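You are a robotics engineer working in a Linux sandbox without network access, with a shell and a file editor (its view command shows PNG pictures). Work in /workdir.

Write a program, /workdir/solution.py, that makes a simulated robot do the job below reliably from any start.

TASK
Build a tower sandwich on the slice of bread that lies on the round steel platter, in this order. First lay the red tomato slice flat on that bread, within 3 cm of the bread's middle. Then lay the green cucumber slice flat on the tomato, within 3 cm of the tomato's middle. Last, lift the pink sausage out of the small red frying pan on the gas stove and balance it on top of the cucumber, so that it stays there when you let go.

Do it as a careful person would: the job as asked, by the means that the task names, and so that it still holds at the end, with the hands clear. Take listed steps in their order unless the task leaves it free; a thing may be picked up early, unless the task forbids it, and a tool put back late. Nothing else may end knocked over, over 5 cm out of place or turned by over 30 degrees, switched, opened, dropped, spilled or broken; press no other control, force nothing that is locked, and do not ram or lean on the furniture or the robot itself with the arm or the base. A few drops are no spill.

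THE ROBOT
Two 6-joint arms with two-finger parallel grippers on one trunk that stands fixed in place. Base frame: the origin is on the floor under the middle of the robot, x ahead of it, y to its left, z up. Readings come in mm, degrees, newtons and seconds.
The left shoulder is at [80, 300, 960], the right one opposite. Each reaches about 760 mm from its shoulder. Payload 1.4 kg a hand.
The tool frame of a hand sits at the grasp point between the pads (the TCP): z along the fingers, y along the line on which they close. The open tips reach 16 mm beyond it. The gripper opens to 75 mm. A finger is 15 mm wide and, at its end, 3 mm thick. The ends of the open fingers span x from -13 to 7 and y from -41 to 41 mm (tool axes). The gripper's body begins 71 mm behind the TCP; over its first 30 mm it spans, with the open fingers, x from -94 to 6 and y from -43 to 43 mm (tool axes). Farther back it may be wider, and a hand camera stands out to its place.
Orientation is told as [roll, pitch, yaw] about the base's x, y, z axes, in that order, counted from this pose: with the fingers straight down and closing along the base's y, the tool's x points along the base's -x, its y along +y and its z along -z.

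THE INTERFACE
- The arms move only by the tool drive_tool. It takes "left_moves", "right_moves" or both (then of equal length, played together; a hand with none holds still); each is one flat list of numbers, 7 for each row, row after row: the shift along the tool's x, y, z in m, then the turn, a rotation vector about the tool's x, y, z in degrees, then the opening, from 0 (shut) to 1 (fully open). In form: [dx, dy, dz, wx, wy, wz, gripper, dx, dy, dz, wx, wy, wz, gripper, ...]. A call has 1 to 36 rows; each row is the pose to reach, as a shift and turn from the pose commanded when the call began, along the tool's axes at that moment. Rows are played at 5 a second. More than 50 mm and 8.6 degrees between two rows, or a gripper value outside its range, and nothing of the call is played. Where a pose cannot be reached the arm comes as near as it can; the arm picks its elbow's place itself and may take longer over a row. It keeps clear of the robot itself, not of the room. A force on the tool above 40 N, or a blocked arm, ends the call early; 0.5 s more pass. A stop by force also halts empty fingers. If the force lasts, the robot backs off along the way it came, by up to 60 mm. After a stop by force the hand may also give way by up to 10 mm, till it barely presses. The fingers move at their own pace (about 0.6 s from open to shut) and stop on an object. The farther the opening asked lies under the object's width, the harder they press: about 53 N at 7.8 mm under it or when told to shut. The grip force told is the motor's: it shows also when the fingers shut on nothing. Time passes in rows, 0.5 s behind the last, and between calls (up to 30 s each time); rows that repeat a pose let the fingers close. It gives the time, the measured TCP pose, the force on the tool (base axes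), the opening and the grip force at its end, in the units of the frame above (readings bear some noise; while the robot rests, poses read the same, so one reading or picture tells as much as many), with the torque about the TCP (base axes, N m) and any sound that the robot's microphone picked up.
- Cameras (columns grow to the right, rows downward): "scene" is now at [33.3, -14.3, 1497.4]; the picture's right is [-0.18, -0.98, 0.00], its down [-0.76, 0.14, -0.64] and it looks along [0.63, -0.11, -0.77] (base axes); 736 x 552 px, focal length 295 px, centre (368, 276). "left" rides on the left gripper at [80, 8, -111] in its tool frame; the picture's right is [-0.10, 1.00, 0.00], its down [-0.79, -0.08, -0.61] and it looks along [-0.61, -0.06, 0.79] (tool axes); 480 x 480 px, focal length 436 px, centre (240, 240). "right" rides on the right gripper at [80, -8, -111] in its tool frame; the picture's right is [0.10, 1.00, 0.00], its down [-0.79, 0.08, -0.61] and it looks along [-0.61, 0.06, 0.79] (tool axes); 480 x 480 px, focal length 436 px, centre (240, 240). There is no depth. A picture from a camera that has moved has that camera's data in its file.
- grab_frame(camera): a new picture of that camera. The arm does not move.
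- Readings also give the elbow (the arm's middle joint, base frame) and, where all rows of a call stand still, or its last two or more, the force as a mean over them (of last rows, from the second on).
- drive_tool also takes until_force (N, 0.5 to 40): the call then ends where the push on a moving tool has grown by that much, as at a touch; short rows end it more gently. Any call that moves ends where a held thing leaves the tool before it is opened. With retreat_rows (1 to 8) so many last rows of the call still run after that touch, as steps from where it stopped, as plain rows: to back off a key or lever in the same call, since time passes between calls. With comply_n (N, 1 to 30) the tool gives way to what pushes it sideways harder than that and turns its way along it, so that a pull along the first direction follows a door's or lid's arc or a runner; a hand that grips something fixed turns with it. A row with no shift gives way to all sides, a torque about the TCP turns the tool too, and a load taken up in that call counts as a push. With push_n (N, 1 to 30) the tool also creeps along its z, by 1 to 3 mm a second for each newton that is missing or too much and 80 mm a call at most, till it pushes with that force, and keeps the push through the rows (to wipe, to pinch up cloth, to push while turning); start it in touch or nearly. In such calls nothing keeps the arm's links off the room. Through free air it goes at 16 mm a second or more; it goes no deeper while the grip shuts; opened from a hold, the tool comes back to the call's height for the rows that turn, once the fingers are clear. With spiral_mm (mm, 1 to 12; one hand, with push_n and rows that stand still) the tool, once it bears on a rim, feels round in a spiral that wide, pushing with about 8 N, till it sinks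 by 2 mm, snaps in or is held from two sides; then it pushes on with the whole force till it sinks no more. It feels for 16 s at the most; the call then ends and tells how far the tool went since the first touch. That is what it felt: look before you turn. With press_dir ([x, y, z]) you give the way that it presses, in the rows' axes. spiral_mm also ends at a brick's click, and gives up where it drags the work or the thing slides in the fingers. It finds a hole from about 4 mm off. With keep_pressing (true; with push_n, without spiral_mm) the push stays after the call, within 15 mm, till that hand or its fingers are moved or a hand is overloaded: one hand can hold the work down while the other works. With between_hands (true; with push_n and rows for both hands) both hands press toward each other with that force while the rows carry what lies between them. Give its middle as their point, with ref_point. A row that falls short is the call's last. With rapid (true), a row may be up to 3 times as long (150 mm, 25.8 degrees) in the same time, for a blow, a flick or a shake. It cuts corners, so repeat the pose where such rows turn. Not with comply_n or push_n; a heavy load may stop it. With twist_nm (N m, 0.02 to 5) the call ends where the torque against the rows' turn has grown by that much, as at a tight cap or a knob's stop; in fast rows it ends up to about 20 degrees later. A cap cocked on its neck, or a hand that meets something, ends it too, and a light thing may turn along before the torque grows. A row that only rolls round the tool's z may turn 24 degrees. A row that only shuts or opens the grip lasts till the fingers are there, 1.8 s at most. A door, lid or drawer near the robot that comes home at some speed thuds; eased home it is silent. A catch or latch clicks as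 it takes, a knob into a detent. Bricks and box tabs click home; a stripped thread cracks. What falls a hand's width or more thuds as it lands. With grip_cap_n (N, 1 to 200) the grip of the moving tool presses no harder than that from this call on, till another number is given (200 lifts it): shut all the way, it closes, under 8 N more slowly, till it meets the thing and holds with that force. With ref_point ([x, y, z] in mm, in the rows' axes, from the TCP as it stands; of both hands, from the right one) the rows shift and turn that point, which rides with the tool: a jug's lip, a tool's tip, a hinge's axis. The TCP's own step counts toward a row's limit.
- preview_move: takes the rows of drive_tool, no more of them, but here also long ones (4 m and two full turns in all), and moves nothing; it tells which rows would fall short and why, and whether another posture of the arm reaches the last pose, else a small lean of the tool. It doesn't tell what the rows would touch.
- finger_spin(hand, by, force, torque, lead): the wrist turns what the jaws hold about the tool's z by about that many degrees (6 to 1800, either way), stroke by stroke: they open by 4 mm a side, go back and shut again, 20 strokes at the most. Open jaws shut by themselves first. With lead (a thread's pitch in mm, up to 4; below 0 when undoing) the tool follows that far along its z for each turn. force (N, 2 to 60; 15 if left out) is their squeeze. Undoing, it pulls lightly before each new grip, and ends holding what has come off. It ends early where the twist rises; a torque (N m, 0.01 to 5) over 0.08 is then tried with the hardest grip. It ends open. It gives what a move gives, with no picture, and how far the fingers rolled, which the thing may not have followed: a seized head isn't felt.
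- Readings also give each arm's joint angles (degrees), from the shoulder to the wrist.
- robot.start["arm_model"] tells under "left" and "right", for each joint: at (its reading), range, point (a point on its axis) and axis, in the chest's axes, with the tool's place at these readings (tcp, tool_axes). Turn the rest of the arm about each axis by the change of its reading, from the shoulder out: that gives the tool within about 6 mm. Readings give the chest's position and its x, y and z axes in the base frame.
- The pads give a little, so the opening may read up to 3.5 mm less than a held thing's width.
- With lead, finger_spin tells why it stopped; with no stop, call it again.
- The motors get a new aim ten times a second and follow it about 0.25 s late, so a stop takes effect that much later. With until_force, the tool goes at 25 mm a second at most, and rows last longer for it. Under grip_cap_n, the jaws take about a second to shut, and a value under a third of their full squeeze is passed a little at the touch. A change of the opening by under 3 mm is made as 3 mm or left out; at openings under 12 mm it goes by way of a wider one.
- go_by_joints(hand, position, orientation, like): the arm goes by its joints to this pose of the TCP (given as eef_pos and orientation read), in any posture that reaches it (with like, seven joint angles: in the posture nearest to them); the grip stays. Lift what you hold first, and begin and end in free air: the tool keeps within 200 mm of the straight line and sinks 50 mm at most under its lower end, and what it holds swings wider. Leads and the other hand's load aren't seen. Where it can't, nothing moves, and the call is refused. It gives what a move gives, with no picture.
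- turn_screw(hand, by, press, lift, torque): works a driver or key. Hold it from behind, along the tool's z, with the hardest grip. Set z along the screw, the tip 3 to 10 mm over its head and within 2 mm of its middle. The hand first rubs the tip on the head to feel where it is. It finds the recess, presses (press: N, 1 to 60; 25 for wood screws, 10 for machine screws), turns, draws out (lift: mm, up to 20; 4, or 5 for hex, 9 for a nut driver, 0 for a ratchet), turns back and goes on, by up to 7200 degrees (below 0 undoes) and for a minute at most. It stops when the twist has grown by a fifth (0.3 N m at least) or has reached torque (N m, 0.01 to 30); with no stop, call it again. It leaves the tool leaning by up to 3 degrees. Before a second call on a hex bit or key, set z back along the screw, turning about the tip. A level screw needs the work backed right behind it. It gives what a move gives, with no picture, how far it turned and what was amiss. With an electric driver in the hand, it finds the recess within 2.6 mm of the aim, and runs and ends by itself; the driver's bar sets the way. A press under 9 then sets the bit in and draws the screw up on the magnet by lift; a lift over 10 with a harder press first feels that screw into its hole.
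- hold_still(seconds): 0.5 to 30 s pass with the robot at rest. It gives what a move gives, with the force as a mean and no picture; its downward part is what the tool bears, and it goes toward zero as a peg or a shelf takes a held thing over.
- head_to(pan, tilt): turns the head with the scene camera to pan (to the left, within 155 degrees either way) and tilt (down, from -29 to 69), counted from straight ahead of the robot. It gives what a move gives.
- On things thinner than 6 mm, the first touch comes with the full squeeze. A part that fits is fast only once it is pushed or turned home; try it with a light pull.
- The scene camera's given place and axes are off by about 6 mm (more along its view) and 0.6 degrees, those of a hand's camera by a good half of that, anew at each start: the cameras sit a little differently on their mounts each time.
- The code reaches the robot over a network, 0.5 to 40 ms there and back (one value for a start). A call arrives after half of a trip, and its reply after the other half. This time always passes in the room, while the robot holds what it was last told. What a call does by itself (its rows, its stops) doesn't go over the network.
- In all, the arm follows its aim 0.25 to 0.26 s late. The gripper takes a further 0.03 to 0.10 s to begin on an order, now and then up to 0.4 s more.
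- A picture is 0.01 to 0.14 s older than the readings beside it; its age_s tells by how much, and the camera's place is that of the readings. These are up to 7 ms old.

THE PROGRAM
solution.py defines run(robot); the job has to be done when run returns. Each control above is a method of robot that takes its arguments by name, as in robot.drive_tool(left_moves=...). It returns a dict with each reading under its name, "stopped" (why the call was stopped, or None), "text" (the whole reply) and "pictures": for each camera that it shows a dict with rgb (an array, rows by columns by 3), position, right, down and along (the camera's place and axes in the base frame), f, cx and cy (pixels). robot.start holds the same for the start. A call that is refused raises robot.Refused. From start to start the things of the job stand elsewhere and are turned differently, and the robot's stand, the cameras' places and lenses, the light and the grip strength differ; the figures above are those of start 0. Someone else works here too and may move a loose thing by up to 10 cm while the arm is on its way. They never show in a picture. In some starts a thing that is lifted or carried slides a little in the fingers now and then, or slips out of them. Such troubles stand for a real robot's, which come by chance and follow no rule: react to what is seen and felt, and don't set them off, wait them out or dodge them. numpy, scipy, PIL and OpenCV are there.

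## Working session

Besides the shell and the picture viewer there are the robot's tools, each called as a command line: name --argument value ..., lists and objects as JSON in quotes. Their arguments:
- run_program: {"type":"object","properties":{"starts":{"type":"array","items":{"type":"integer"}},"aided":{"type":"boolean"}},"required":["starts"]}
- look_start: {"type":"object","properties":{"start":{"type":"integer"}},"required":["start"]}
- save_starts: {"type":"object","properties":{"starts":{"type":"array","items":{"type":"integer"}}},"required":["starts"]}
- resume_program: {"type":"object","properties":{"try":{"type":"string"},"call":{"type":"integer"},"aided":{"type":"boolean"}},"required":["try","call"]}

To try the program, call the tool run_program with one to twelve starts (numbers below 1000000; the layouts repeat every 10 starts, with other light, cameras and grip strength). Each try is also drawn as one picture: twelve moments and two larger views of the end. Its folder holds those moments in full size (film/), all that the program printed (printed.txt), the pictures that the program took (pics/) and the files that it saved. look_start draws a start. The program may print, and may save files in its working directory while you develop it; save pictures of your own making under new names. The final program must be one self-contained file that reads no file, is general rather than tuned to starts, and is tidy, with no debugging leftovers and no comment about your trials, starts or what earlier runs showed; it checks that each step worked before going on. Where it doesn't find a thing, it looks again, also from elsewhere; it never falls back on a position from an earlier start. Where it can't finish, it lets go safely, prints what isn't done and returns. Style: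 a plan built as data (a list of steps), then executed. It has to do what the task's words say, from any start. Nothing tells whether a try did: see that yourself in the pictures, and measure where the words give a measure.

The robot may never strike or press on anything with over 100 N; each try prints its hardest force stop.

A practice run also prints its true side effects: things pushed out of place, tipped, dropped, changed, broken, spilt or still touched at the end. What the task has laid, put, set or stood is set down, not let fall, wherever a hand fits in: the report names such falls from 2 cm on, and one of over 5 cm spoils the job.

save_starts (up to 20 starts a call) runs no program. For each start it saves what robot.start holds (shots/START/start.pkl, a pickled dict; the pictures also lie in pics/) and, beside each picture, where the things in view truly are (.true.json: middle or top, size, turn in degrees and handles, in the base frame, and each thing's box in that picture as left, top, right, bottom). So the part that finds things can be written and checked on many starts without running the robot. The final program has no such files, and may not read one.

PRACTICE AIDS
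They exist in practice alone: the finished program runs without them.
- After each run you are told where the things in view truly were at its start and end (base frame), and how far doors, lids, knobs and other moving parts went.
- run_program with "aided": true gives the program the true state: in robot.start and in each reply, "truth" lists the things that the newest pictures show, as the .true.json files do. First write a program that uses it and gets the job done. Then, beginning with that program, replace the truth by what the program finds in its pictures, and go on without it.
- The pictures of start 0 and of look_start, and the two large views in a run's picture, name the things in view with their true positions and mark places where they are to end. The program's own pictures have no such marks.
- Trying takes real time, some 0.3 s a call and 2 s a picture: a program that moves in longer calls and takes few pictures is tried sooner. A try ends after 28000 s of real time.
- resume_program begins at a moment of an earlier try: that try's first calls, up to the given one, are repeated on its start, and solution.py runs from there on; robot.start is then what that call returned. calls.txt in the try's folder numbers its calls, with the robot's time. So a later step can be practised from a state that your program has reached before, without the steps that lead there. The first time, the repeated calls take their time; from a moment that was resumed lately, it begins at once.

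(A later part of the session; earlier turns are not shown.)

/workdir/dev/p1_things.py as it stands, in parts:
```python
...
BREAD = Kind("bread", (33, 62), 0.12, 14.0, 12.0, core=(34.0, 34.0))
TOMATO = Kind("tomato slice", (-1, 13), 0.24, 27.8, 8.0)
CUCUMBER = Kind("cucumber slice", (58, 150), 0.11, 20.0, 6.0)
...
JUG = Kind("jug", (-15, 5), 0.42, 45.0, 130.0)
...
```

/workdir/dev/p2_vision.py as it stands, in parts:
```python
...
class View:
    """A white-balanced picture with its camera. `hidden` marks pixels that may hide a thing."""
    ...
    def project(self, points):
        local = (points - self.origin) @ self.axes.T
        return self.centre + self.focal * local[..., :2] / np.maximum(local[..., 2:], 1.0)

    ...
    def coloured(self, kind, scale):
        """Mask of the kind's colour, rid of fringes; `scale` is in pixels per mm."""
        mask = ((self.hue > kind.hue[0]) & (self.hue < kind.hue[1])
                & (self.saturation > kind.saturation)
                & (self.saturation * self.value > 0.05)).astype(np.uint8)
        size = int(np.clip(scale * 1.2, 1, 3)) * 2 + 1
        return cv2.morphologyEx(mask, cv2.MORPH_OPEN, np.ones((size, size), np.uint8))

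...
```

```bash
cd /workdir; ls; ls dev runs view; cat dev/p1_things.py; cat dev/p2_vision.py
```

```text
dev
pics
runs
shots
solution.py
start0
view
dev:
a1.py
base.py
cal.py
cal2.py
cal3.py
col.py
e1.py
e2.py
e3.py
e4.py
k1.py
p1_things.py
p2_vision.py
sheet.py
show.py
t_scene.py
v1.py
v2.py

runs:
002_start1
003_start1
004_start0
004_start13
004_start2
004_start4
004_start7
004_start8
005_start1

view:
a.png
g0.png
g1.png
g2.png
"""Builds a tower sandwich: tomato on the bread, cucumber on the tomato, sausage on the cucumber.

The head camera tells roughly where things are, the hand camera guides the last centimetres, and
heights are found by touch. Lengths are in mm, angles in degrees, places in the base frame.
A hand pose is the array [x, y, z, yaw, tilt, lean]: with the last three at zero the fingers point
down; tilt swings them ahead, lean lifts one finger above the other.
"""
from dataclasses import dataclass

import cv2
import numpy as np
from scipy.optimize import least_squares
from scipy.spatial.transform import Rotation

UP = np.array([0.0, 0.0, 1.0])


# ---------------------------------------------------------------- the things and the plan

@dataclass(frozen=True)
class Kind:
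    """A thing's colour and shape: a flat core of half sides `core`, grown by `radius`."""
    name: str
    hue: tuple
    saturation: float
    radius: float
    height: float
    core: tuple = (0.0, 0.0)
    rolls: bool = False

    @property
    def width(self):
        return 2 * (self.radius + self.core[1])

    @property
    def half_length(self):
        return self.radius + self.core[0]

    def surface(self):
        """Points on the thing's outside, about its middle."""
        rings = [(1.0, -1.0), (1.0, 1.0)]
        if self.rolls:
            rings = [(np.cos(a), np.sin(a)) for a in np.linspace(-1.5, 1.5, 11)]
        around = heading(np.arange(4, 360, 8))
        return np.vstack([around * self.radius * spread + np.sign(around) * [*self.core, 0]
                          + UP * rise * self.height / 2 for spread, rise in rings])


BREAD = Kind("bread", (33, 62), 0.12, 14.0, 12.0, core=(34.0, 34.0))
TOMATO = Kind("tomato slice", (-1, 13), 0.24, 27.8, 8.0)
CUCUMBER = Kind("cucumber slice", (58, 150), 0.11, 20.0, 6.0)
SAUSAGE = Kind("sausage", (10.5, 25), 0.2, 9.5, 19.0, core=(30.5, 0.0), rolls=True)
JUG = Kind("jug", (-15, 5), 0.42, 45.0, 130.0)


@dataclass(frozen=True)
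class Step:
    """Lay `thing` on `base`, with its middle at most `tolerance` from the middle of the base."""
    thing: Kind
    base: Kind
    tolerance: float


PLAN = [
    Step(TOMATO, BREAD, 22.0),
    Step(CUCUMBER, TOMATO, 16.0),
    Step(SAUSAGE, CUCUMBER, 19.0),
]

# Nominal sizes of the kitchenware; they give first guesses and room to keep, no more.
WORKTOP = 800.0
BOARD_TOP = WORKTOP + 15
PLATTER_RIM, PLATTER_RADIUS = WORKTOP + 37, 112.0
STOVE_TOP, STOVE_HALF_DEPTH = WORKTOP + 70, 135.0
GRILL_TOP, GRILL_LID_TOP = WORKTOP + 150, WORKTOP + 330
PAN_FLOOR, PAN_RIM, PAN_RADIUS = WORKTOP + 93, WORKTOP + 130, 88.0
HANDLE_HEIGHT, HANDLE_END = WORKTOP + 137, 245.0
JUG_TOP = WORKTOP + 200


class Trouble(Exception):
    """A part of a step did not work; the step may be tried again."""


def heading(yaw):
    """Level unit vector(s) of the given yaw."""
    angle = np.radians(yaw)
    return np.stack([np.cos(angle), np.sin(angle), np.zeros_like(angle)], axis=-1)


def bearing(vector):
    return np.degrees(np.arctan2(vector[..., 1], vector[..., 0]))


def wrap(angle, period=360):
    return (angle + period / 2) % period - period / 2


def apart(a, b):
    """Level distance of two places."""
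    return float(np.hypot(a[0] - b[0], a[1] - b[1]))


# ---------------------------------------------------------------- seeing

@dataclass
class Sighting:
    kind: Kind
    middle: np.ndarray
    yaw: float = 0.0
    match: float = 1.0

    @property
    def top(self):
        return self.middle[2] + self.kind.height / 2

    @property
    def foot(self):
        return self.middle[2] - self.kind.height / 2


class View:
    """A white-balanced picture with its camera. `hidden` marks pixels that may hide a thing."""
    DIRECTIONS = heading(np.arange(0, 360, 10))[:, :2].T

    def __init__(self, picture):
        self.origin = np.array(picture["position"], float)
        self.axes = np.array([picture["right"], picture["down"], picture["along"]], float)
        self.focal = picture["f"]
        self.centre = np.array([picture["cx"], picture["cy"]]) - 0.5
        rgb = cv2.GaussianBlur(picture["rgb"].astype(np.float32), (0, 0), 0.7)
        self.grey = rgb.mean(axis=2)
        hsv = cv2.cvtColor(rgb / self.colour_cast(rgb) / 255, cv2.COLOR_RGB2HSV)
        self.hue, self.saturation, self.value = wrap(hsv[..., 0]), hsv[..., 1], hsv[..., 2]
        self.hidden = np.ones(self.grey.shape, np.uint8)
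        self.hidden[1:-1, 1:-1] = 0

    @staticmethod
    def colour_cast(rgb):
        """The colour that the many grey surfaces have in this picture."""
        pixels = rgb[::3, ::3].reshape(-1, 3)
        pixels = pixels[(pixels.min(axis=1) > 45) & (pixels.max(axis=1) < 245)]
        tints = pixels / pixels.mean(axis=1, keepdims=True)
        cast = np.ones(3, np.float32)
        for tolerance in (0.13, 0.08, 0.05):
            near = np.abs(tints - cast).max(axis=1) < tolerance
            if near.sum() > 50:
                cast = np.median(tints[near], axis=0)
        return cast

    def project(self, points):
        local = (points - self.origin) @ self.axes.T
        return self.centre + self.focal * local[..., :2] / np.maximum(local[..., 2:], 1.0)

    def ray(self, pixel):
        return np.append((pixel - self.centre) / self.focal, 1.0) @ self.axes

    def sample(self, image, points):
        u, v = np.moveaxis(np.rint(self.project(points)).astype(int), -1, 0)
        return image[np.clip(v, 0, image.shape[0] - 1), np.clip(u, 0, image.shape[1] - 1)]

    def shadow_of(self, points):
        """Mask of the pixels that the convex hull of these points covers."""
        mask = np.zeros_like(self.hidden)
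        corners = np.clip(np.rint(self.project(points)), -5000, 5000).astype(np.int32)
        return cv2.fillConvexPoly(mask, cv2.convexHull(corners), 1)

    def coloured(self, kind, scale):
        """Mask of the kind's colour, rid of fringes; `scale` is in pixels per mm."""
        mask = ((self.hue > kind.hue[0]) & (self.hue < kind.hue[1])
                & (self.saturation > kind.saturation)
                & (self.saturation * self.value > 0.05)).astype(np.uint8)
        size = int(np.clip(scale * 1.2, 1, 3)) * 2 + 1
        return cv2.morphologyEx(mask, cv2.MORPH_OPEN, np.ones((size, size), np.uint8))

    def find(self, kind, guess, slack, within=None, cover=(), least=0.5):
        """Things of this kind whose middle is within about `slack` of the height of `guess`.

        With `within`, they lie at most that far from `guess`. Kinds in `cover` may hide a part.
        At least the share `least` of the outline has to match. The best match comes first.
        """
        scale = self.focal / np.linalg.norm(guess - self.origin)
        mask = self.coloured(kind, scale)
        hidden = self.hidden.copy()
        for other in cover:
            hidden |= self.coloured(other, scale) & (1 - mask)
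        hidden = cv2.dilate(hidden, np.ones((2 * int(1.5 * scale) + 3,) * 2, np.uint8))
        count, labels, stats, _ = cv2.connectedComponentsWithStats(mask)
        smallest = 0.03 * (kind.width * scale) ** 2
        blobs = [labels == k for k in range(1, count) if stats[k, cv2.CC_STAT_AREA] > smallest]
        if cover:
            zone = self.shadow_of(guess + kind.surface() * 1.3) > 0
            parts = [blob for blob in blobs if (blob & zone).sum() > 0.5 * blob.sum()]
            blobs += [np.any(parts, axis=0)] if len(parts) > 1 else []
        found = [self.fit(kind, blob, hidden, guess[2], slack) for blob in blobs]
        found = [seen for seen in found if seen and seen.match >= least
                 and (within is None or apart(seen.middle, guess) <= within)]
        return sorted(found, key=lambda seen: -seen.match)

    def fit(self, kind, blob, hidden, height, slack):
        """Places the kind's shape so that it reaches as far as the blob in every direction."""
        pixels = np.argwhere(blob)[:, ::-1]
        extent = pixels @ self.DIRECTIONS
        outermost = pixels[extent.argmax(axis=0)]
        visible = hidden[outermost[:, 1], outermost[:, 0]] == 0
        ray = self.ray((pixels.min(axis=0) + pixels.max(axis=0)) / 2)
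        if visible.mean() < 0.3:
            return None
        reach = extent.max(axis=0)[visible] + 0.3
        size = np.ptp(extent, axis=0).max()
        noise = 0.45 + 0.008 * size
        surface = kind.surface()

        def shape(place):
            return place[:3] + Rotation.from_rotvec(UP * np.radians(place[3])).apply(surface)

        def misfit(place):
            outline = (self.project(shape(place)) @ self.DIRECTIONS[:, visible]).max(axis=0)
            return (outline - reach) / noise

        def residuals(place):
            gaps = misfit(place)
            return np.append(np.sign(gaps) * np.sqrt(np.log1p(gaps ** 2)),
                             2 * (place[2] - height) / slack)

        depths = [2 * kind.half_length * self.focal / size]
        if ray[2] * (height - self.origin[2]) > 0:
            depths.append((height - self.origin[2]) / ray[2])
        yaws = np.arange(0, 180, 15) if kind.core[0] else [0]
        starts = [np.append(self.origin + depth * ray, yaw) for depth in depths for yaw in yaws]
        start = min(starts, key=lambda place: np.sum(residuals(place) ** 2))
        place = least_squares(residuals, start, diff_step=1e-5, max_nfev=40).x
        filled = (blob & (self.shadow_of(shape(place)) > 0)).sum() / max(
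            1, (self.shadow_of(shape(place)) & (1 - hidden)).sum())
        if abs(place[2] - height) > 3 * slack or filled < 0.35:
            return None
        return Sighting(kind, place[:3], place[3], np.sum(np.abs(misfit(place)) < 2.2) / len(visible))

    def find_rim(self, near, height, radius, within):
        """Middle and contrast of the level circle with the clearest edge all the way round."""
        steps = np.arange(-within, within + 1, 4.0)
        middles = np.array([[near[0] + x, near[1] + y, height] for x in steps for y in steps
                            if np.hypot(x, y) <= within])
        around = heading(np.arange(0, 360, 6))
        rings = np.array([self.sample(self.grey, middles[:, None] + (radius + offset) * around)
                          for offset in (-5, -2.5, 0, 2.5, 5)])
        contrast = np.quantile(np.ptp(rings, axis=0) / rings.max(axis=0).clip(20), 0.2, axis=1)
        return middles[contrast.argmax()], contrast.max()

    def find_handle(self, pan):
        """Yaw of the red handle that leaves this pan, and the share of it that is red."""
        yaws = np.arange(0, 360, 1.0)
        along = np.linspace(PAN_RADIUS + 30, HANDLE_END - 10, 14)[:, None]
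        points = [pan[0], pan[1], HANDLE_HEIGHT] + along * heading(yaws)[:, None]
        red = (self.hue > -20) & (self.hue < 5) & (self.saturation > 0.45)
        share = self.sample(red, points).mean(axis=1)
        best = share >= 0.9 * share.max()
        return bearing(heading(yaws[best]).mean(axis=0)), share.max()

    def find_fingertip(self, expected):
        """Pixel of the dark finger's point near where it is expected, if it stands out clearly."""
        u, v = np.rint(self.project(expected)).astype(int)
        window = self.grey[v - 32:v + 45, u - 32:u + 33]
        finger = np.quantile(window[-8:], 0.25)
        ground = np.quantile(window[:30], 0.1)
        if ground < 1.5 * finger + 10:
            return None
        _, labels = cv2.connectedComponents((window < finger + 0.5 * (ground - finger)).astype(np.uint8))
        rows, columns = np.nonzero(labels == np.bincount(labels[-1], labels[-1] > 0).argmax())
        point = rows <= rows.min() + 3
        if rows.min() == 0 or np.ptp(columns[point]) > 14:
            return None
        return np.array([u - 32 + columns[point].mean(), v - 32 + rows.min()])
```

```bash
cd /workdir; cat dev/base.py; cat dev/t_scene.py; cat dev/e4.py; cat dev/sheet.py
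```

```text
import numpy as np, pickle, time
from scipy.spatial.transform import Rotation as Rot
from scipy.optimize import least_squares
R0 = np.diag([-1.0, 1.0, -1.0])
def rot_of(rpy): return Rot.from_euler('xyz', rpy, degrees=True).as_matrix() @ R0
def rpy_of(R): return Rot.from_matrix(R @ R0.T).as_euler('xyz', degrees=True)
def rv(v): return Rot.from_rotvec(v).as_matrix()
class Kin:
    def __init__(s, start, hand):
        m = start['arm_model'][hand]
        s.idx=[0,1,3,4,5,6]
        s.at=np.array(m['at'])[s.idx]; s.rng=np.array(m['range'])[s.idx]
        C=np.array(start['chest axes']).T; c=np.array(start['chest position'])
        s.pt=np.array(m['point'])[s.idx]@C.T+c; s.ax=np.array(m['axis'])[s.idx]@C.T
        s.ax/=np.linalg.norm(s.ax,axis=1)[:,None]
        s.tcp=C@np.array(m['tcp'])+c; s.R=Rot.from_matrix(C@np.array(m['tool_axes']).T).as_matrix()
    def fk(s,q,full=False):
        R=np.eye(3); t=np.zeros(3); pts=[]; axs=[]
        for p,a,d in zip(s.pt,s.ax,np.radians(np.asarray(q)-s.at)):
            pts.append(R@p+t); axs.append(R@a)
            Q=rv(a*d); t=t+R@(p-Q@p); R=R@Q
        if full: return R@s.tcp+t,R@s.R,np.array(pts),np.array(axs)
        return R@s.tcp+t,R@s.R
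    def ik(s,p,R,q0=None):
        q=np.array(s.at if q0 is None else q0,float)
        for i in range(60):
            P,Q,pts,axs=s.fk(q,True)
            e=np.r_[p-P,200*Rot.from_matrix(R@Q.T).as_rotvec()]
            if np.linalg.norm(e)<0.05: break
            J=np.vstack([np.cross(axs,P-pts).T,200*axs.T])
            dq=np.degrees(np.linalg.solve(J.T@J+100*np.eye(6),J.T@e))
            dq*=min(1,20/np.abs(dq).max())
            q=np.clip(q+dq,s.rng[:,0],s.rng[:,1])
        return q,np.linalg.norm(e)
class Hand:
    def __init__(s,robot,name,log):
        s.r=robot; s.n=name; s.log=log; s.last=robot.start
        s.p=np.array(robot.start[name+'_eef_pos']); s.R=rot_of(robot.start[name+'_orientation']); s.g=1.0
    def rows(s,p,R,g,step=40,turn=7):
        d=s.R.T@(p-s.p); w=Rot.from_matrix(s.R.T@R).as_rotvec(degrees=True)
        n=max(1,int(np.ceil(max(np.linalg.norm(d)/step,np.linalg.norm(w)/turn))))
        return [float(x) for k in range(1,n+1) for x in [*(d*k/n/1000),*(w*k/n),g]]
    def move(s,p=None,R=None,g=None,step=40,hold=0,**kw):
        p=s.p if p is None else np.array(p,float); R=s.R if R is None else R; g=s.g if g is None else g
        rows=s.rows(p,R,g,step); rows+=rows[-7:]*hold
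        r=s.r.drive_tool(**{s.n+'_moves':rows},**kw)
        s.p,s.R,s.g,s.last=p,R,g,r
        r['cmd']=(p,R); s.log.append(r)
        if kw or getattr(s,'v',0): print(s.n,'cmd',p.round(1),rpy_of(R).round(1),'->',r[s.n+'_eef_pos'],r[s.n+'_orientation'],'F',r[s.n+'_ft_force'],'w',r[s.n+'_width'],'t',r['t'],(r['stopped'] or '')[:60])
        return r
    def shot(s,cam=None):
        r=s.r.grab_frame(camera=cam or s.n); s.log.append(r); return r
import pickle,json,glob,sys,time
exec(open('p1_things.py').read()+open('p2_vision.py').read())
np.set_printoptions(suppress=True,precision=0,linewidth=220)
def test(tag,p,T):
    t0=time.time(); v=View(p); out=[]
    for kind,nm,z,sl in((TOMATO,'slice of tomato',808,15),(CUCUMBER,'slice of cucumber',812,15),(SAUSAGE,'sausage',903,15),(BREAD,'slice of bread',824,15),(JUG,'drink jug',865,5)):
        f=v.find(kind,np.array([450,-250,z]),sl,least=0.3)
        X=T.get(nm); s=''
        for a in f:
            e=a.middle-X if X is not None else a.middle
            s+=f" {e}m{a.match:.1f}"
            if kind is BREAD: c,k=v.find_rim(a.middle,PLATTER_RIM,PLATTER_RADIUS,32); s+=f"rim{k:.2f}"
            if kind is SAUSAGE:
                c,k=v.find_rim(a.middle,PAN_RIM,PAN_RADIUS,64); y,sh=v.find_handle(c); s+=f" y{a.yaw:.0f} pan{(c-a.middle)[:2]}{k:.2f} h{y:.0f} {sh:.1f}"
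        out.append(nm.split()[-1][:3]+s)
    print(tag,' | '.join(out),f'{time.time()-t0:.1f}s')
def tr(things): return {t['name']:np.array(t['centre']) for t in things if not('bread' in t['name'] and (t['centre'][2]>900 or t['centre'][1]>150))}
if __name__=='__main__':
  for s in range(20):
    st=pickle.load(open(f'../shots/{s}/start.pkl','rb')); test(s,st['pictures']['scene'],tr(json.load(open(f'../shots/{s}/pics/000_scene.true.json'))['things']))
  for f in sorted(glob.glob('../runs/004*/log.pkl')):
    r=[r for r in pickle.load(open(f,'rb'))[1:] if 'scene' in r.get('pictures',{})][0]; test(f[12:-8],r['pictures']['scene'],tr(r['truth']))
import re
def frame(yaw,tilt,lean=0):
    return rv([0,0,np.radians(yaw)])@rv([np.radians(lean),0,0])@rv([0,-np.radians(tilt),0])@R0
def run(robot):
    log=[robot.start]
    L=Hand(robot,'left',log); H=Hand(robot,'right',log); K=Kin(robot.start,'right')
    L.move([250,400,1030],frame(20,3))
    H.move([330,-400,1000],frame(-20,0))
    def row(p,R): return [*map(float,H.R.T@(p-H.p)/1000),*map(float,Rot.from_matrix(H.R.T@R).as_rotvec(degrees=True)),1.0]
    out=[]
    for az in (-25,0,35):
      for z in (816,870,930):
        line=[]
        for dy,tilt in ((0,0),(45,0),(-45,0),(90,0),(-90,0),(0,-15),(0,30),(-30,45)):
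            u=np.array([np.cos(np.radians(az)),np.sin(np.radians(az)),0]); B=np.array([60,-300,z]); R=frame(az+dy,tilt)
            t=robot.preview_move(right_moves=row(B+360*u,R)+row(B+60*u,R))['text']
            m=re.search(r'row (\d): (.*?); short by ([\d.]+)',t)
            line.append(f"{m[1]}{'B' if 'body' in m[2] else 'J'}{60+float(m[3]):.0f}" if m else 'ok')
            out.append((az,z,dy,tilt,t))
        print(az,z,line)
    print(robot.preview_move(right_moves=row(H.p+[0,0,10],H.R)))
    for tilt in (62,72):
        H.move([480,-420,920],frame(-20,tilt))
        for k in range(3):
            r=H.move([480,-420,800],until_force=5,step=10)
            H.p[2]=r['right_eef_pos'][2]
        R=rot_of(r['right_orientation']); print('cam z',(np.array(r['right_eef_pos'])+R@[80,-8,-111]).round(1))
        H.move([480,-420,920])
    pickle.dump(out,open('out.pkl','wb'))
import sys,glob
from PIL import Image, ImageDraw
def sheet(files,out,cols=4,size=None):
    ims=[Image.open(f).convert('RGB') for f in files]
    if size: ims=[im.resize((size,int(size*im.height/im.width))) for im in ims]
    w=max(i.width for i in ims); h=max(i.height for i in ims)
    S=Image.new('RGB',(w*cols,h*((len(ims)+cols-1)//cols)))
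    for k,(im,f) in enumerate(zip(ims,files)):
        ImageDraw.Draw(im).text((3,3),'/'.join(f.split('/')[-3:]).replace('/pics',''),fill=(255,255,0))
        S.paste(im,((k%cols)*w,(k//cols)*h))
    S.save(out)
if __name__=='__main__':
    sheet(sys.argv[4:],sys.argv[1],int(sys.argv[2]),int(sys.argv[3]) or None)
```

View /workdir/start0/pics/000_scene.png

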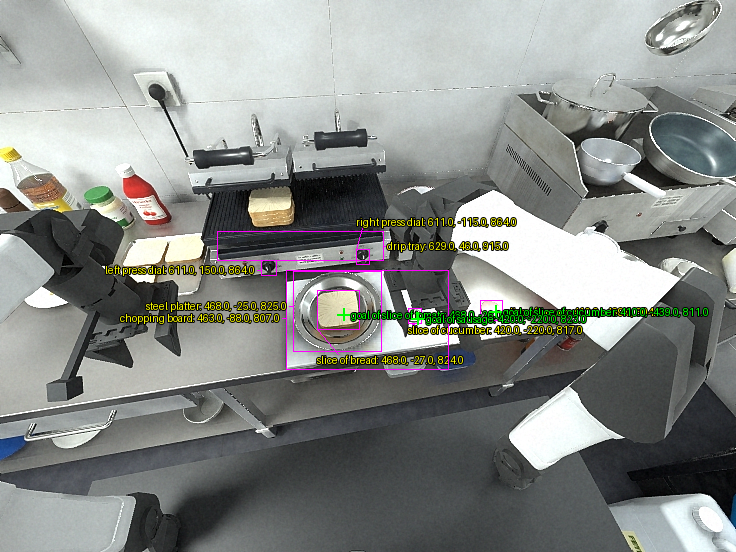

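```bash
cd /workdir; ls runs/004_start0 runs/004_start0/pics | head -70; cat dev/e3.py | head -80; python3 - <<'E'
import json
for s in range(10):
    T=json.load(open(f'/workdir/shots/{s}/pics/000_scene.true.json'))['things']
    print(s,[(t['name'][-10:],[round(x) for x in t['centre']]) for t in T if any(k in t['name'] for k in ('tomato','cucumber','sausage','jug','platter','frying'))])
print(T[0])
E
```

```text
runs/004_start0:
calls.txt
film
film.png
log.pkl
pics
printed.txt
solution.py

runs/004_start0/pics:
000_left.json
000_left.png
000_right.json
000_right.png
000_scene.json
000_scene.png
004_scene.json
004_scene.png
006_right.json
006_right.png
008_right.json
008_right.png
010_right.json
010_right.png
013_right.json
013_right.png
015_right.json
015_right.png
019_right.json
019_right.png
021_right.json
021_right.png
023_right.json
023_right.png
025_right.json
025_right.png
028_right.json
028_right.png
031_right.json
031_right.png
034_right.json
034_right.png
036_right.json
036_right.png
039_right.json
039_right.png
042_right.json
042_right.png
044_right.json
044_right.png
046_right.json
046_right.png
047_scene.json
047_scene.png
def frame(yaw,tilt,lean=0):
    return rv([0,0,np.radians(yaw)])@rv([np.radians(lean),0,0])@rv([0,-np.radians(tilt),0])@R0
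def run(robot):
    log=[robot.start]
    L=Hand(robot,'left',log); H=Hand(robot,'right',log); K=Kin(robot.start,'right')
    L.move([250,400,1030],frame(20,3))
    H.move([220,-520,1020],frame(-54,10))
    log.append(robot.head_to(pan=-18,tilt=52))
    T={}
    def upd(r):
        for t in r['truth']:
            if t['centre'][2]<950 and not('bread' in t['name'] and t['centre'][1]>150): T[t['name']]=np.array(t['centre'])
    upd(H.shot('scene'))
    def nat(X,tilt0=0):
        yaw=np.degrees(np.arctan2(X[1]+300,X[0]-60))
        for tilt in range(tilt0,70,2):
            if all(K.ik(X+[0,0,h],frame(yaw,tilt))[1]<0.5 and K.ik(X+[0,0,h],frame(yaw,tilt))[0][2]>20 for h in (12,90)): return yaw,tilt
    for n in ('slice of tomato','slice of cucumber','slice of bread'):
        X=T[n]; yaw,tilt=nat(X); u=np.array([np.cos(np.radians(yaw)),np.sin(np.radians(yaw)),0]); v=np.array([-u[1],u[0],0]); R=frame(yaw,tilt)
        print(n,X,yaw,tilt)
        offs=[(-80,0,160),(-50,30,100),(-50,-30,100),(0,0,50)] if 'bread' not in n else [(-80,0,160),(-30,0,80),(0,0,45)]
        for a,b,c in offs:
            H.move(T[n]+a*u+b*v+[0,0,c],R,hold=2); upd(H.shot())
        if 'bread' not in n:
            r=H.move(T[n]+[0,0,-10],step=10,until_force=3.5); H.shot()
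            z=r['right_eef_pos'][2]; H.p[2]=z
        H.move(T[n]-80*u+[0,0,170])
    X=T['sausage']
    H.move(X+[-260,40,130],frame(0,20),hold=2); upd(H.shot())
    H.move(X+[-170,70,120],frame(-20,32),hold=2); upd(H.shot())
    H.move(X+[-70,50,90],frame(-38,46,12),hold=2); upd(H.shot())
    H.move(X+[-35,25,65],frame(-38,50,12),hold=2); upd(H.shot()); H.shot('scene')
    print(T)
    pickle.dump(log,open('log.pkl','wb'))
0 [(' of tomato', [410, -439, 804]), ('f cucumber', [420, -220, 817]), ('el platter', [468, -25, 825])]
1 [(' of tomato', [452, -552, 804]), ('f cucumber', [420, -220, 817]), ('sausage', [738, -348, 903]), ('el platter', [468, -25, 825]), ('frying pan', [651, -320, 920])]
2 [(' of tomato', [363, -488, 804]), ('f cucumber', [320, -220, 817]), ('sausage', [638, -348, 903]), ('el platter', [368, -25, 825]), ('frying pan', [551, -320, 920])]
3 [(' of tomato', [360, -377, 804]), ('f cucumber', [320, -220, 817]), ('sausage', [638, -348, 903]), ('el platter', [368, -25, 825]), ('frying pan', [551, -320, 920])]
4 [(' of tomato', [491, -456, 804]), ('f cucumber', [420, -170, 817]), ('el platter', [468, 25, 825]), ('frying pan', [651, -270, 920])]
5 [(' of tomato', [412, -505, 804]), ('f cucumber', [420, -220, 817]), ('sausage', [738, -348, 903]), ('el platter', [468, -25, 825]), ('jug lid', [452, -680, 980]), ('drink jug', [452, -680, 883])]
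6 [(' of tomato', [381, -441, 804]), ('f cucumber', [370, -170, 817]), ('el platter', [418, 25, 825])]
7 [(' of tomato', [473, -439, 804]), ('f cucumber', [370, -170, 817]), ('sausage', [688, -298, 903]), ('el platter', [418, 25, 825]), ('frying pan', [601, -270, 920])]
8 [(' of tomato', [224, -364, 804]), ('f cucumber', [270, -170, 817]), ('el platter', [318, 25, 825]), ('frying pan', [501, -270, 920])]
9 [(' of tomato', [343, -414, 804]), ('f cucumber', [320, -220, 817]), ('sausage', [638, -348, 903]), ('el platter', [368, -25, 825]), ('frying pan', [551, -320, 920]), ('drink jug', [352, -680, 883])]
{'name': 'slice of tomato', 'centre': [343.0, -414.0, 804.0], 'size': [58.0, 58.0, 8.0], 'yaw': 128.0, 'tilt': 0, 'foot_top_z': [800.0, 808.0], 'box': [483, 311, 505, 331]}
```

```bash
cd /workdir; python3 dev/sheet.py view/a.png 2 0 runs/004_start0/pics/004_scene.png runs/004_start2/pics/004_scene.png runs/004_start7/pics/004_scene.png runs/004_start8/pics/004_scene.png
```

```text
Traceback (most recent call last):
  File "/workdir/dev/sheet.py", line 13, in <module>
    sheet(sys.argv[4:],sys.argv[1],int(sys.argv[2]),int(sys.argv[3]) or None)
    ~~~~~^^^^^^^^^^^^^^^^^^^^^^^^^^^^^^^^^^^^^^^^^^^^^^^^^^^^^^^^^^^^^^^^^^^^
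  File "/workdir/dev/sheet.py", line 4, in sheet
    ims=[Image.open(f).convert('RGB') for f in files]
         ~~~~~~~~~~^^^
FileNotFoundError: [Errno 2] No such file or directory: 'runs/004_start7/pics/004_scene.png'
```

View /workdir/view/a.png

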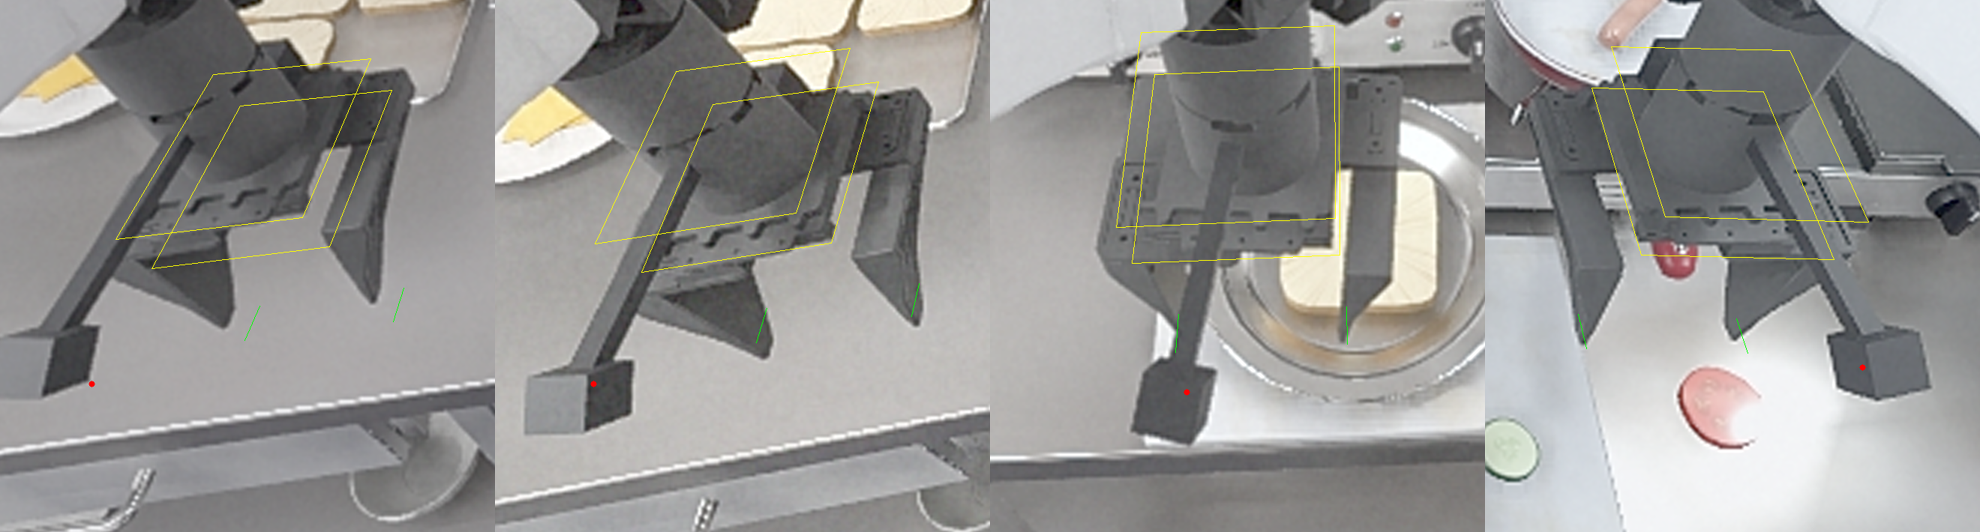

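```bash
cd /workdir; F=""; for s in 0 2 7 8; do F="$F $(ls runs/004_start$s/pics/*scene.png | sed -n 2p)"; done; python3 dev/sheet.py view/a.png 2 0 $F
```

```text
(no output)
```

View /workdir/view/a.png

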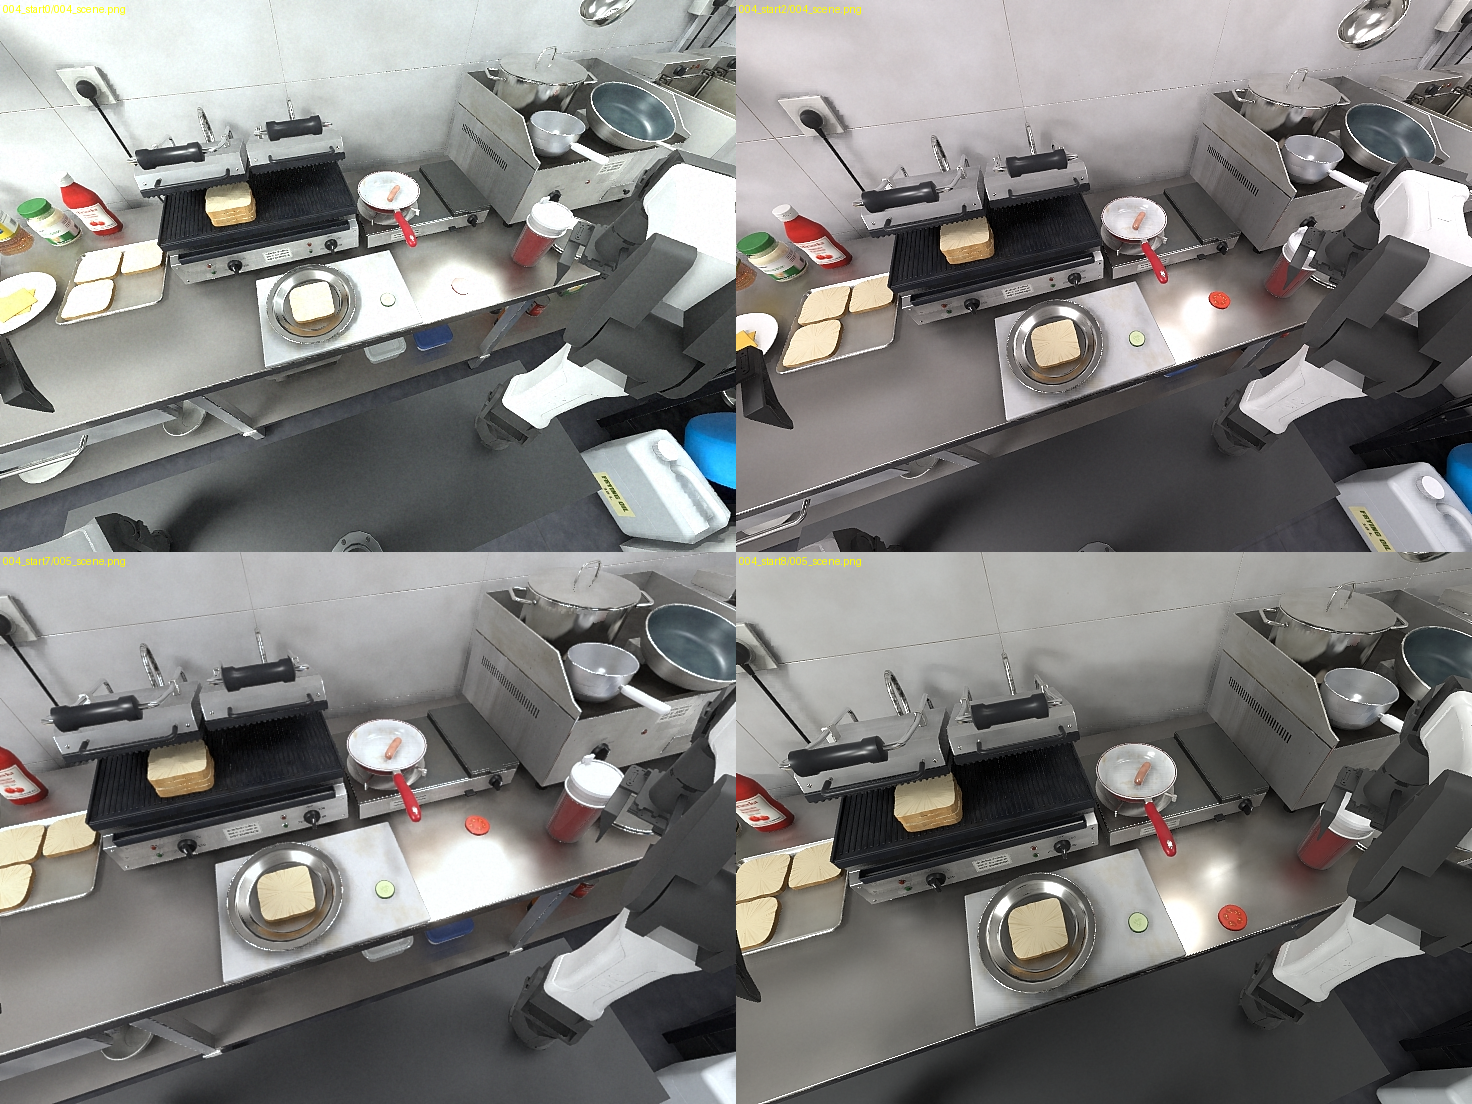

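```bash
cd /workdir/dev; cat > m1.py <<'E'
import pickle,glob
exec(open('p1_things.py').read()+open('p2_vision.py').read())
from PIL import Image
rows=[]
for s in (0,2,4,7,8,13):
    L=pickle.load(open(f'../runs/004_start{s}/log.pkl','rb'))
    r=[r for r in L[1:] if 'scene' in r.get('pictures',{})][0]; p=r['pictures']['scene']; v=View(p)
    T={t['name']:np.array(t['centre']) for t in r['truth'] if not('bread' in t['name'] and (t['centre'][2]>900 or t['centre'][1]>150))}
    row=[]
    for nm,k,w in (('slice of bread',BREAD,50),('slice of tomato',TOMATO,25),('slice of cucumber',CUCUMBER,25),('drink jug',JUG,50)):
        X=T.get(nm,T['slice of cucumber']+[32,-460,66]); u,vv=np.rint(v.project(X)).astype(int)
        c=p['rgb'][vv-w:vv+w,u-w:u+w]; m=v.coloured(k,0.37)[vv-w:vv+w,u-w:u+w]
        row.append(cv2.resize(c,(170,170),interpolation=cv2.INTER_NEAREST)); row.append(cv2.resize(np.dstack([m*255]*3),(170,170),interpolation=cv2.INTER_NEAREST))
        if k is BREAD:
            i=(slice(vv-8,vv+8),slice(u-8,u+8)); print(s,'bread',[np.quantile(a[i],[.05,.5,.95]).round(2) for a in (v.hue,v.saturation,v.value)])
    rows.append(np.hstack(row))
Image.fromarray(np.vstack(rows)).save('../view/a.png')
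E
python3 m1.py
```

```text
0 bread [array([14.45, 23.7 , 33.98]), array([0.04, 0.05, 0.07]), array([1.  , 1.01, 1.02])]
2 bread [array([42.47, 43.62, 44.66]), array([0.2 , 0.2 , 0.22]), array([0.88, 0.89, 0.91])]
4 bread [array([43.76, 45.33, 46.73]), array([0.19, 0.2 , 0.21]), array([0.79, 0.8 , 0.81])]
7 bread [array([44.34, 45.56, 46.81]), array([0.19, 0.19, 0.2 ]), array([0.88, 0.89, 0.91])]
8 bread [array([41.14, 41.97, 42.8 ]), array([0.21, 0.21, 0.22]), array([0.75, 0.76, 0.77])]
13 bread [array([41.03, 42.21, 43.11]), array([0.2 , 0.21, 0.21]), array([0.78, 0.8 , 0.81])]
```

View /workdir/view/a.png

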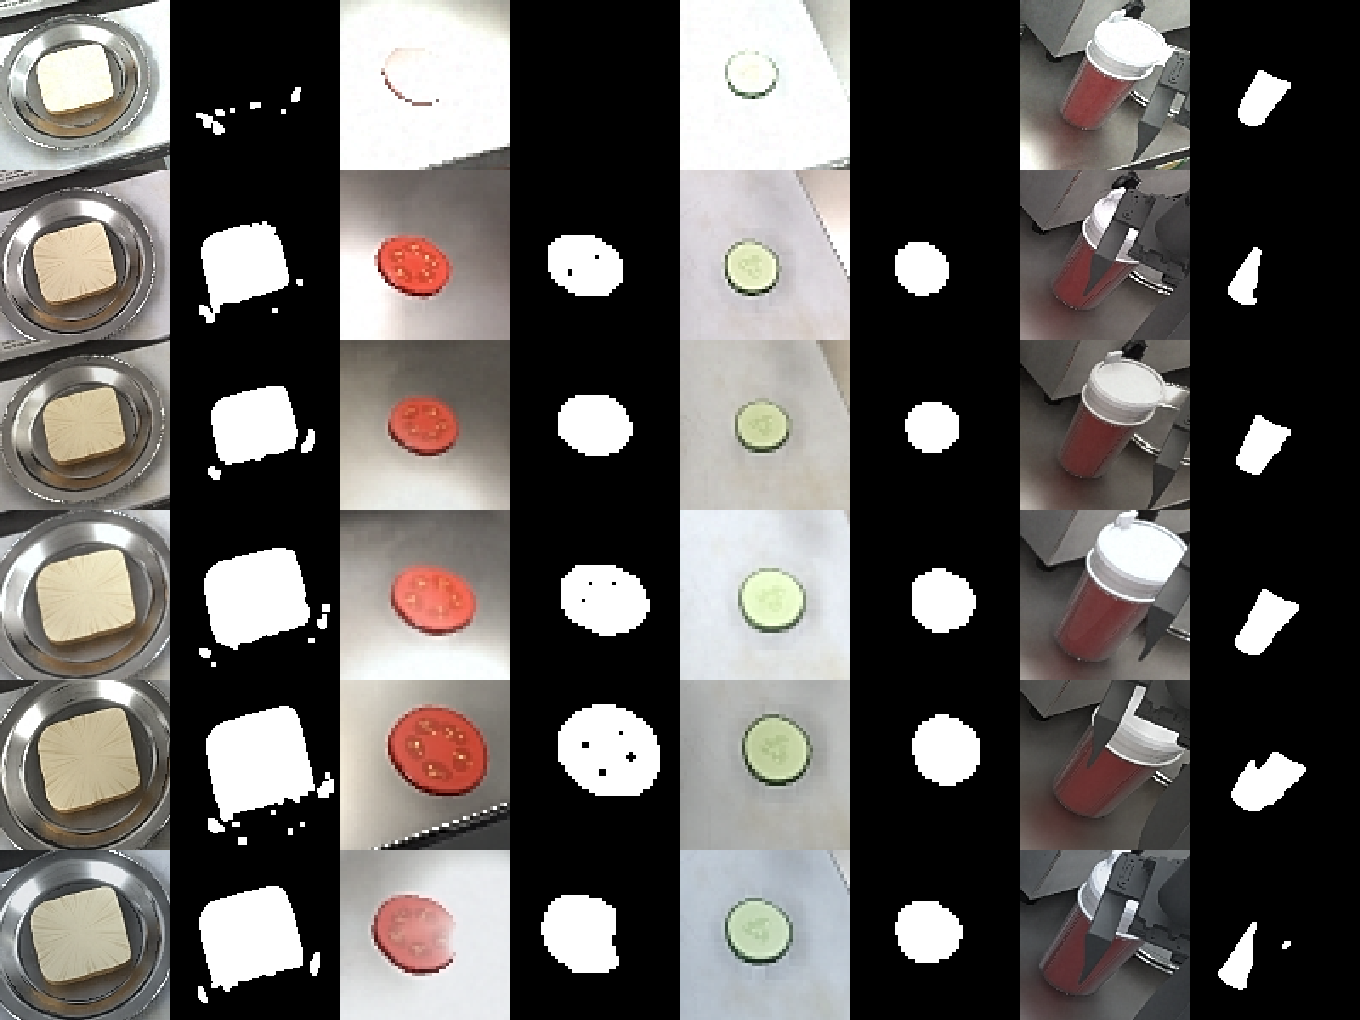

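```bash
cd /workdir; F=""; for s in 0 2 4 7 8 13; do A=($(ls runs/004_start$s/pics/*right.png)); F="$F ${A[1]} ${A[4]} ${A[9]} ${A[11]} ${A[12]} ${A[15]} ${A[16]} ${A[17]}"; done; python3 dev/sheet.py view/a.png 8 230 $F
```

```text
(no output)
```

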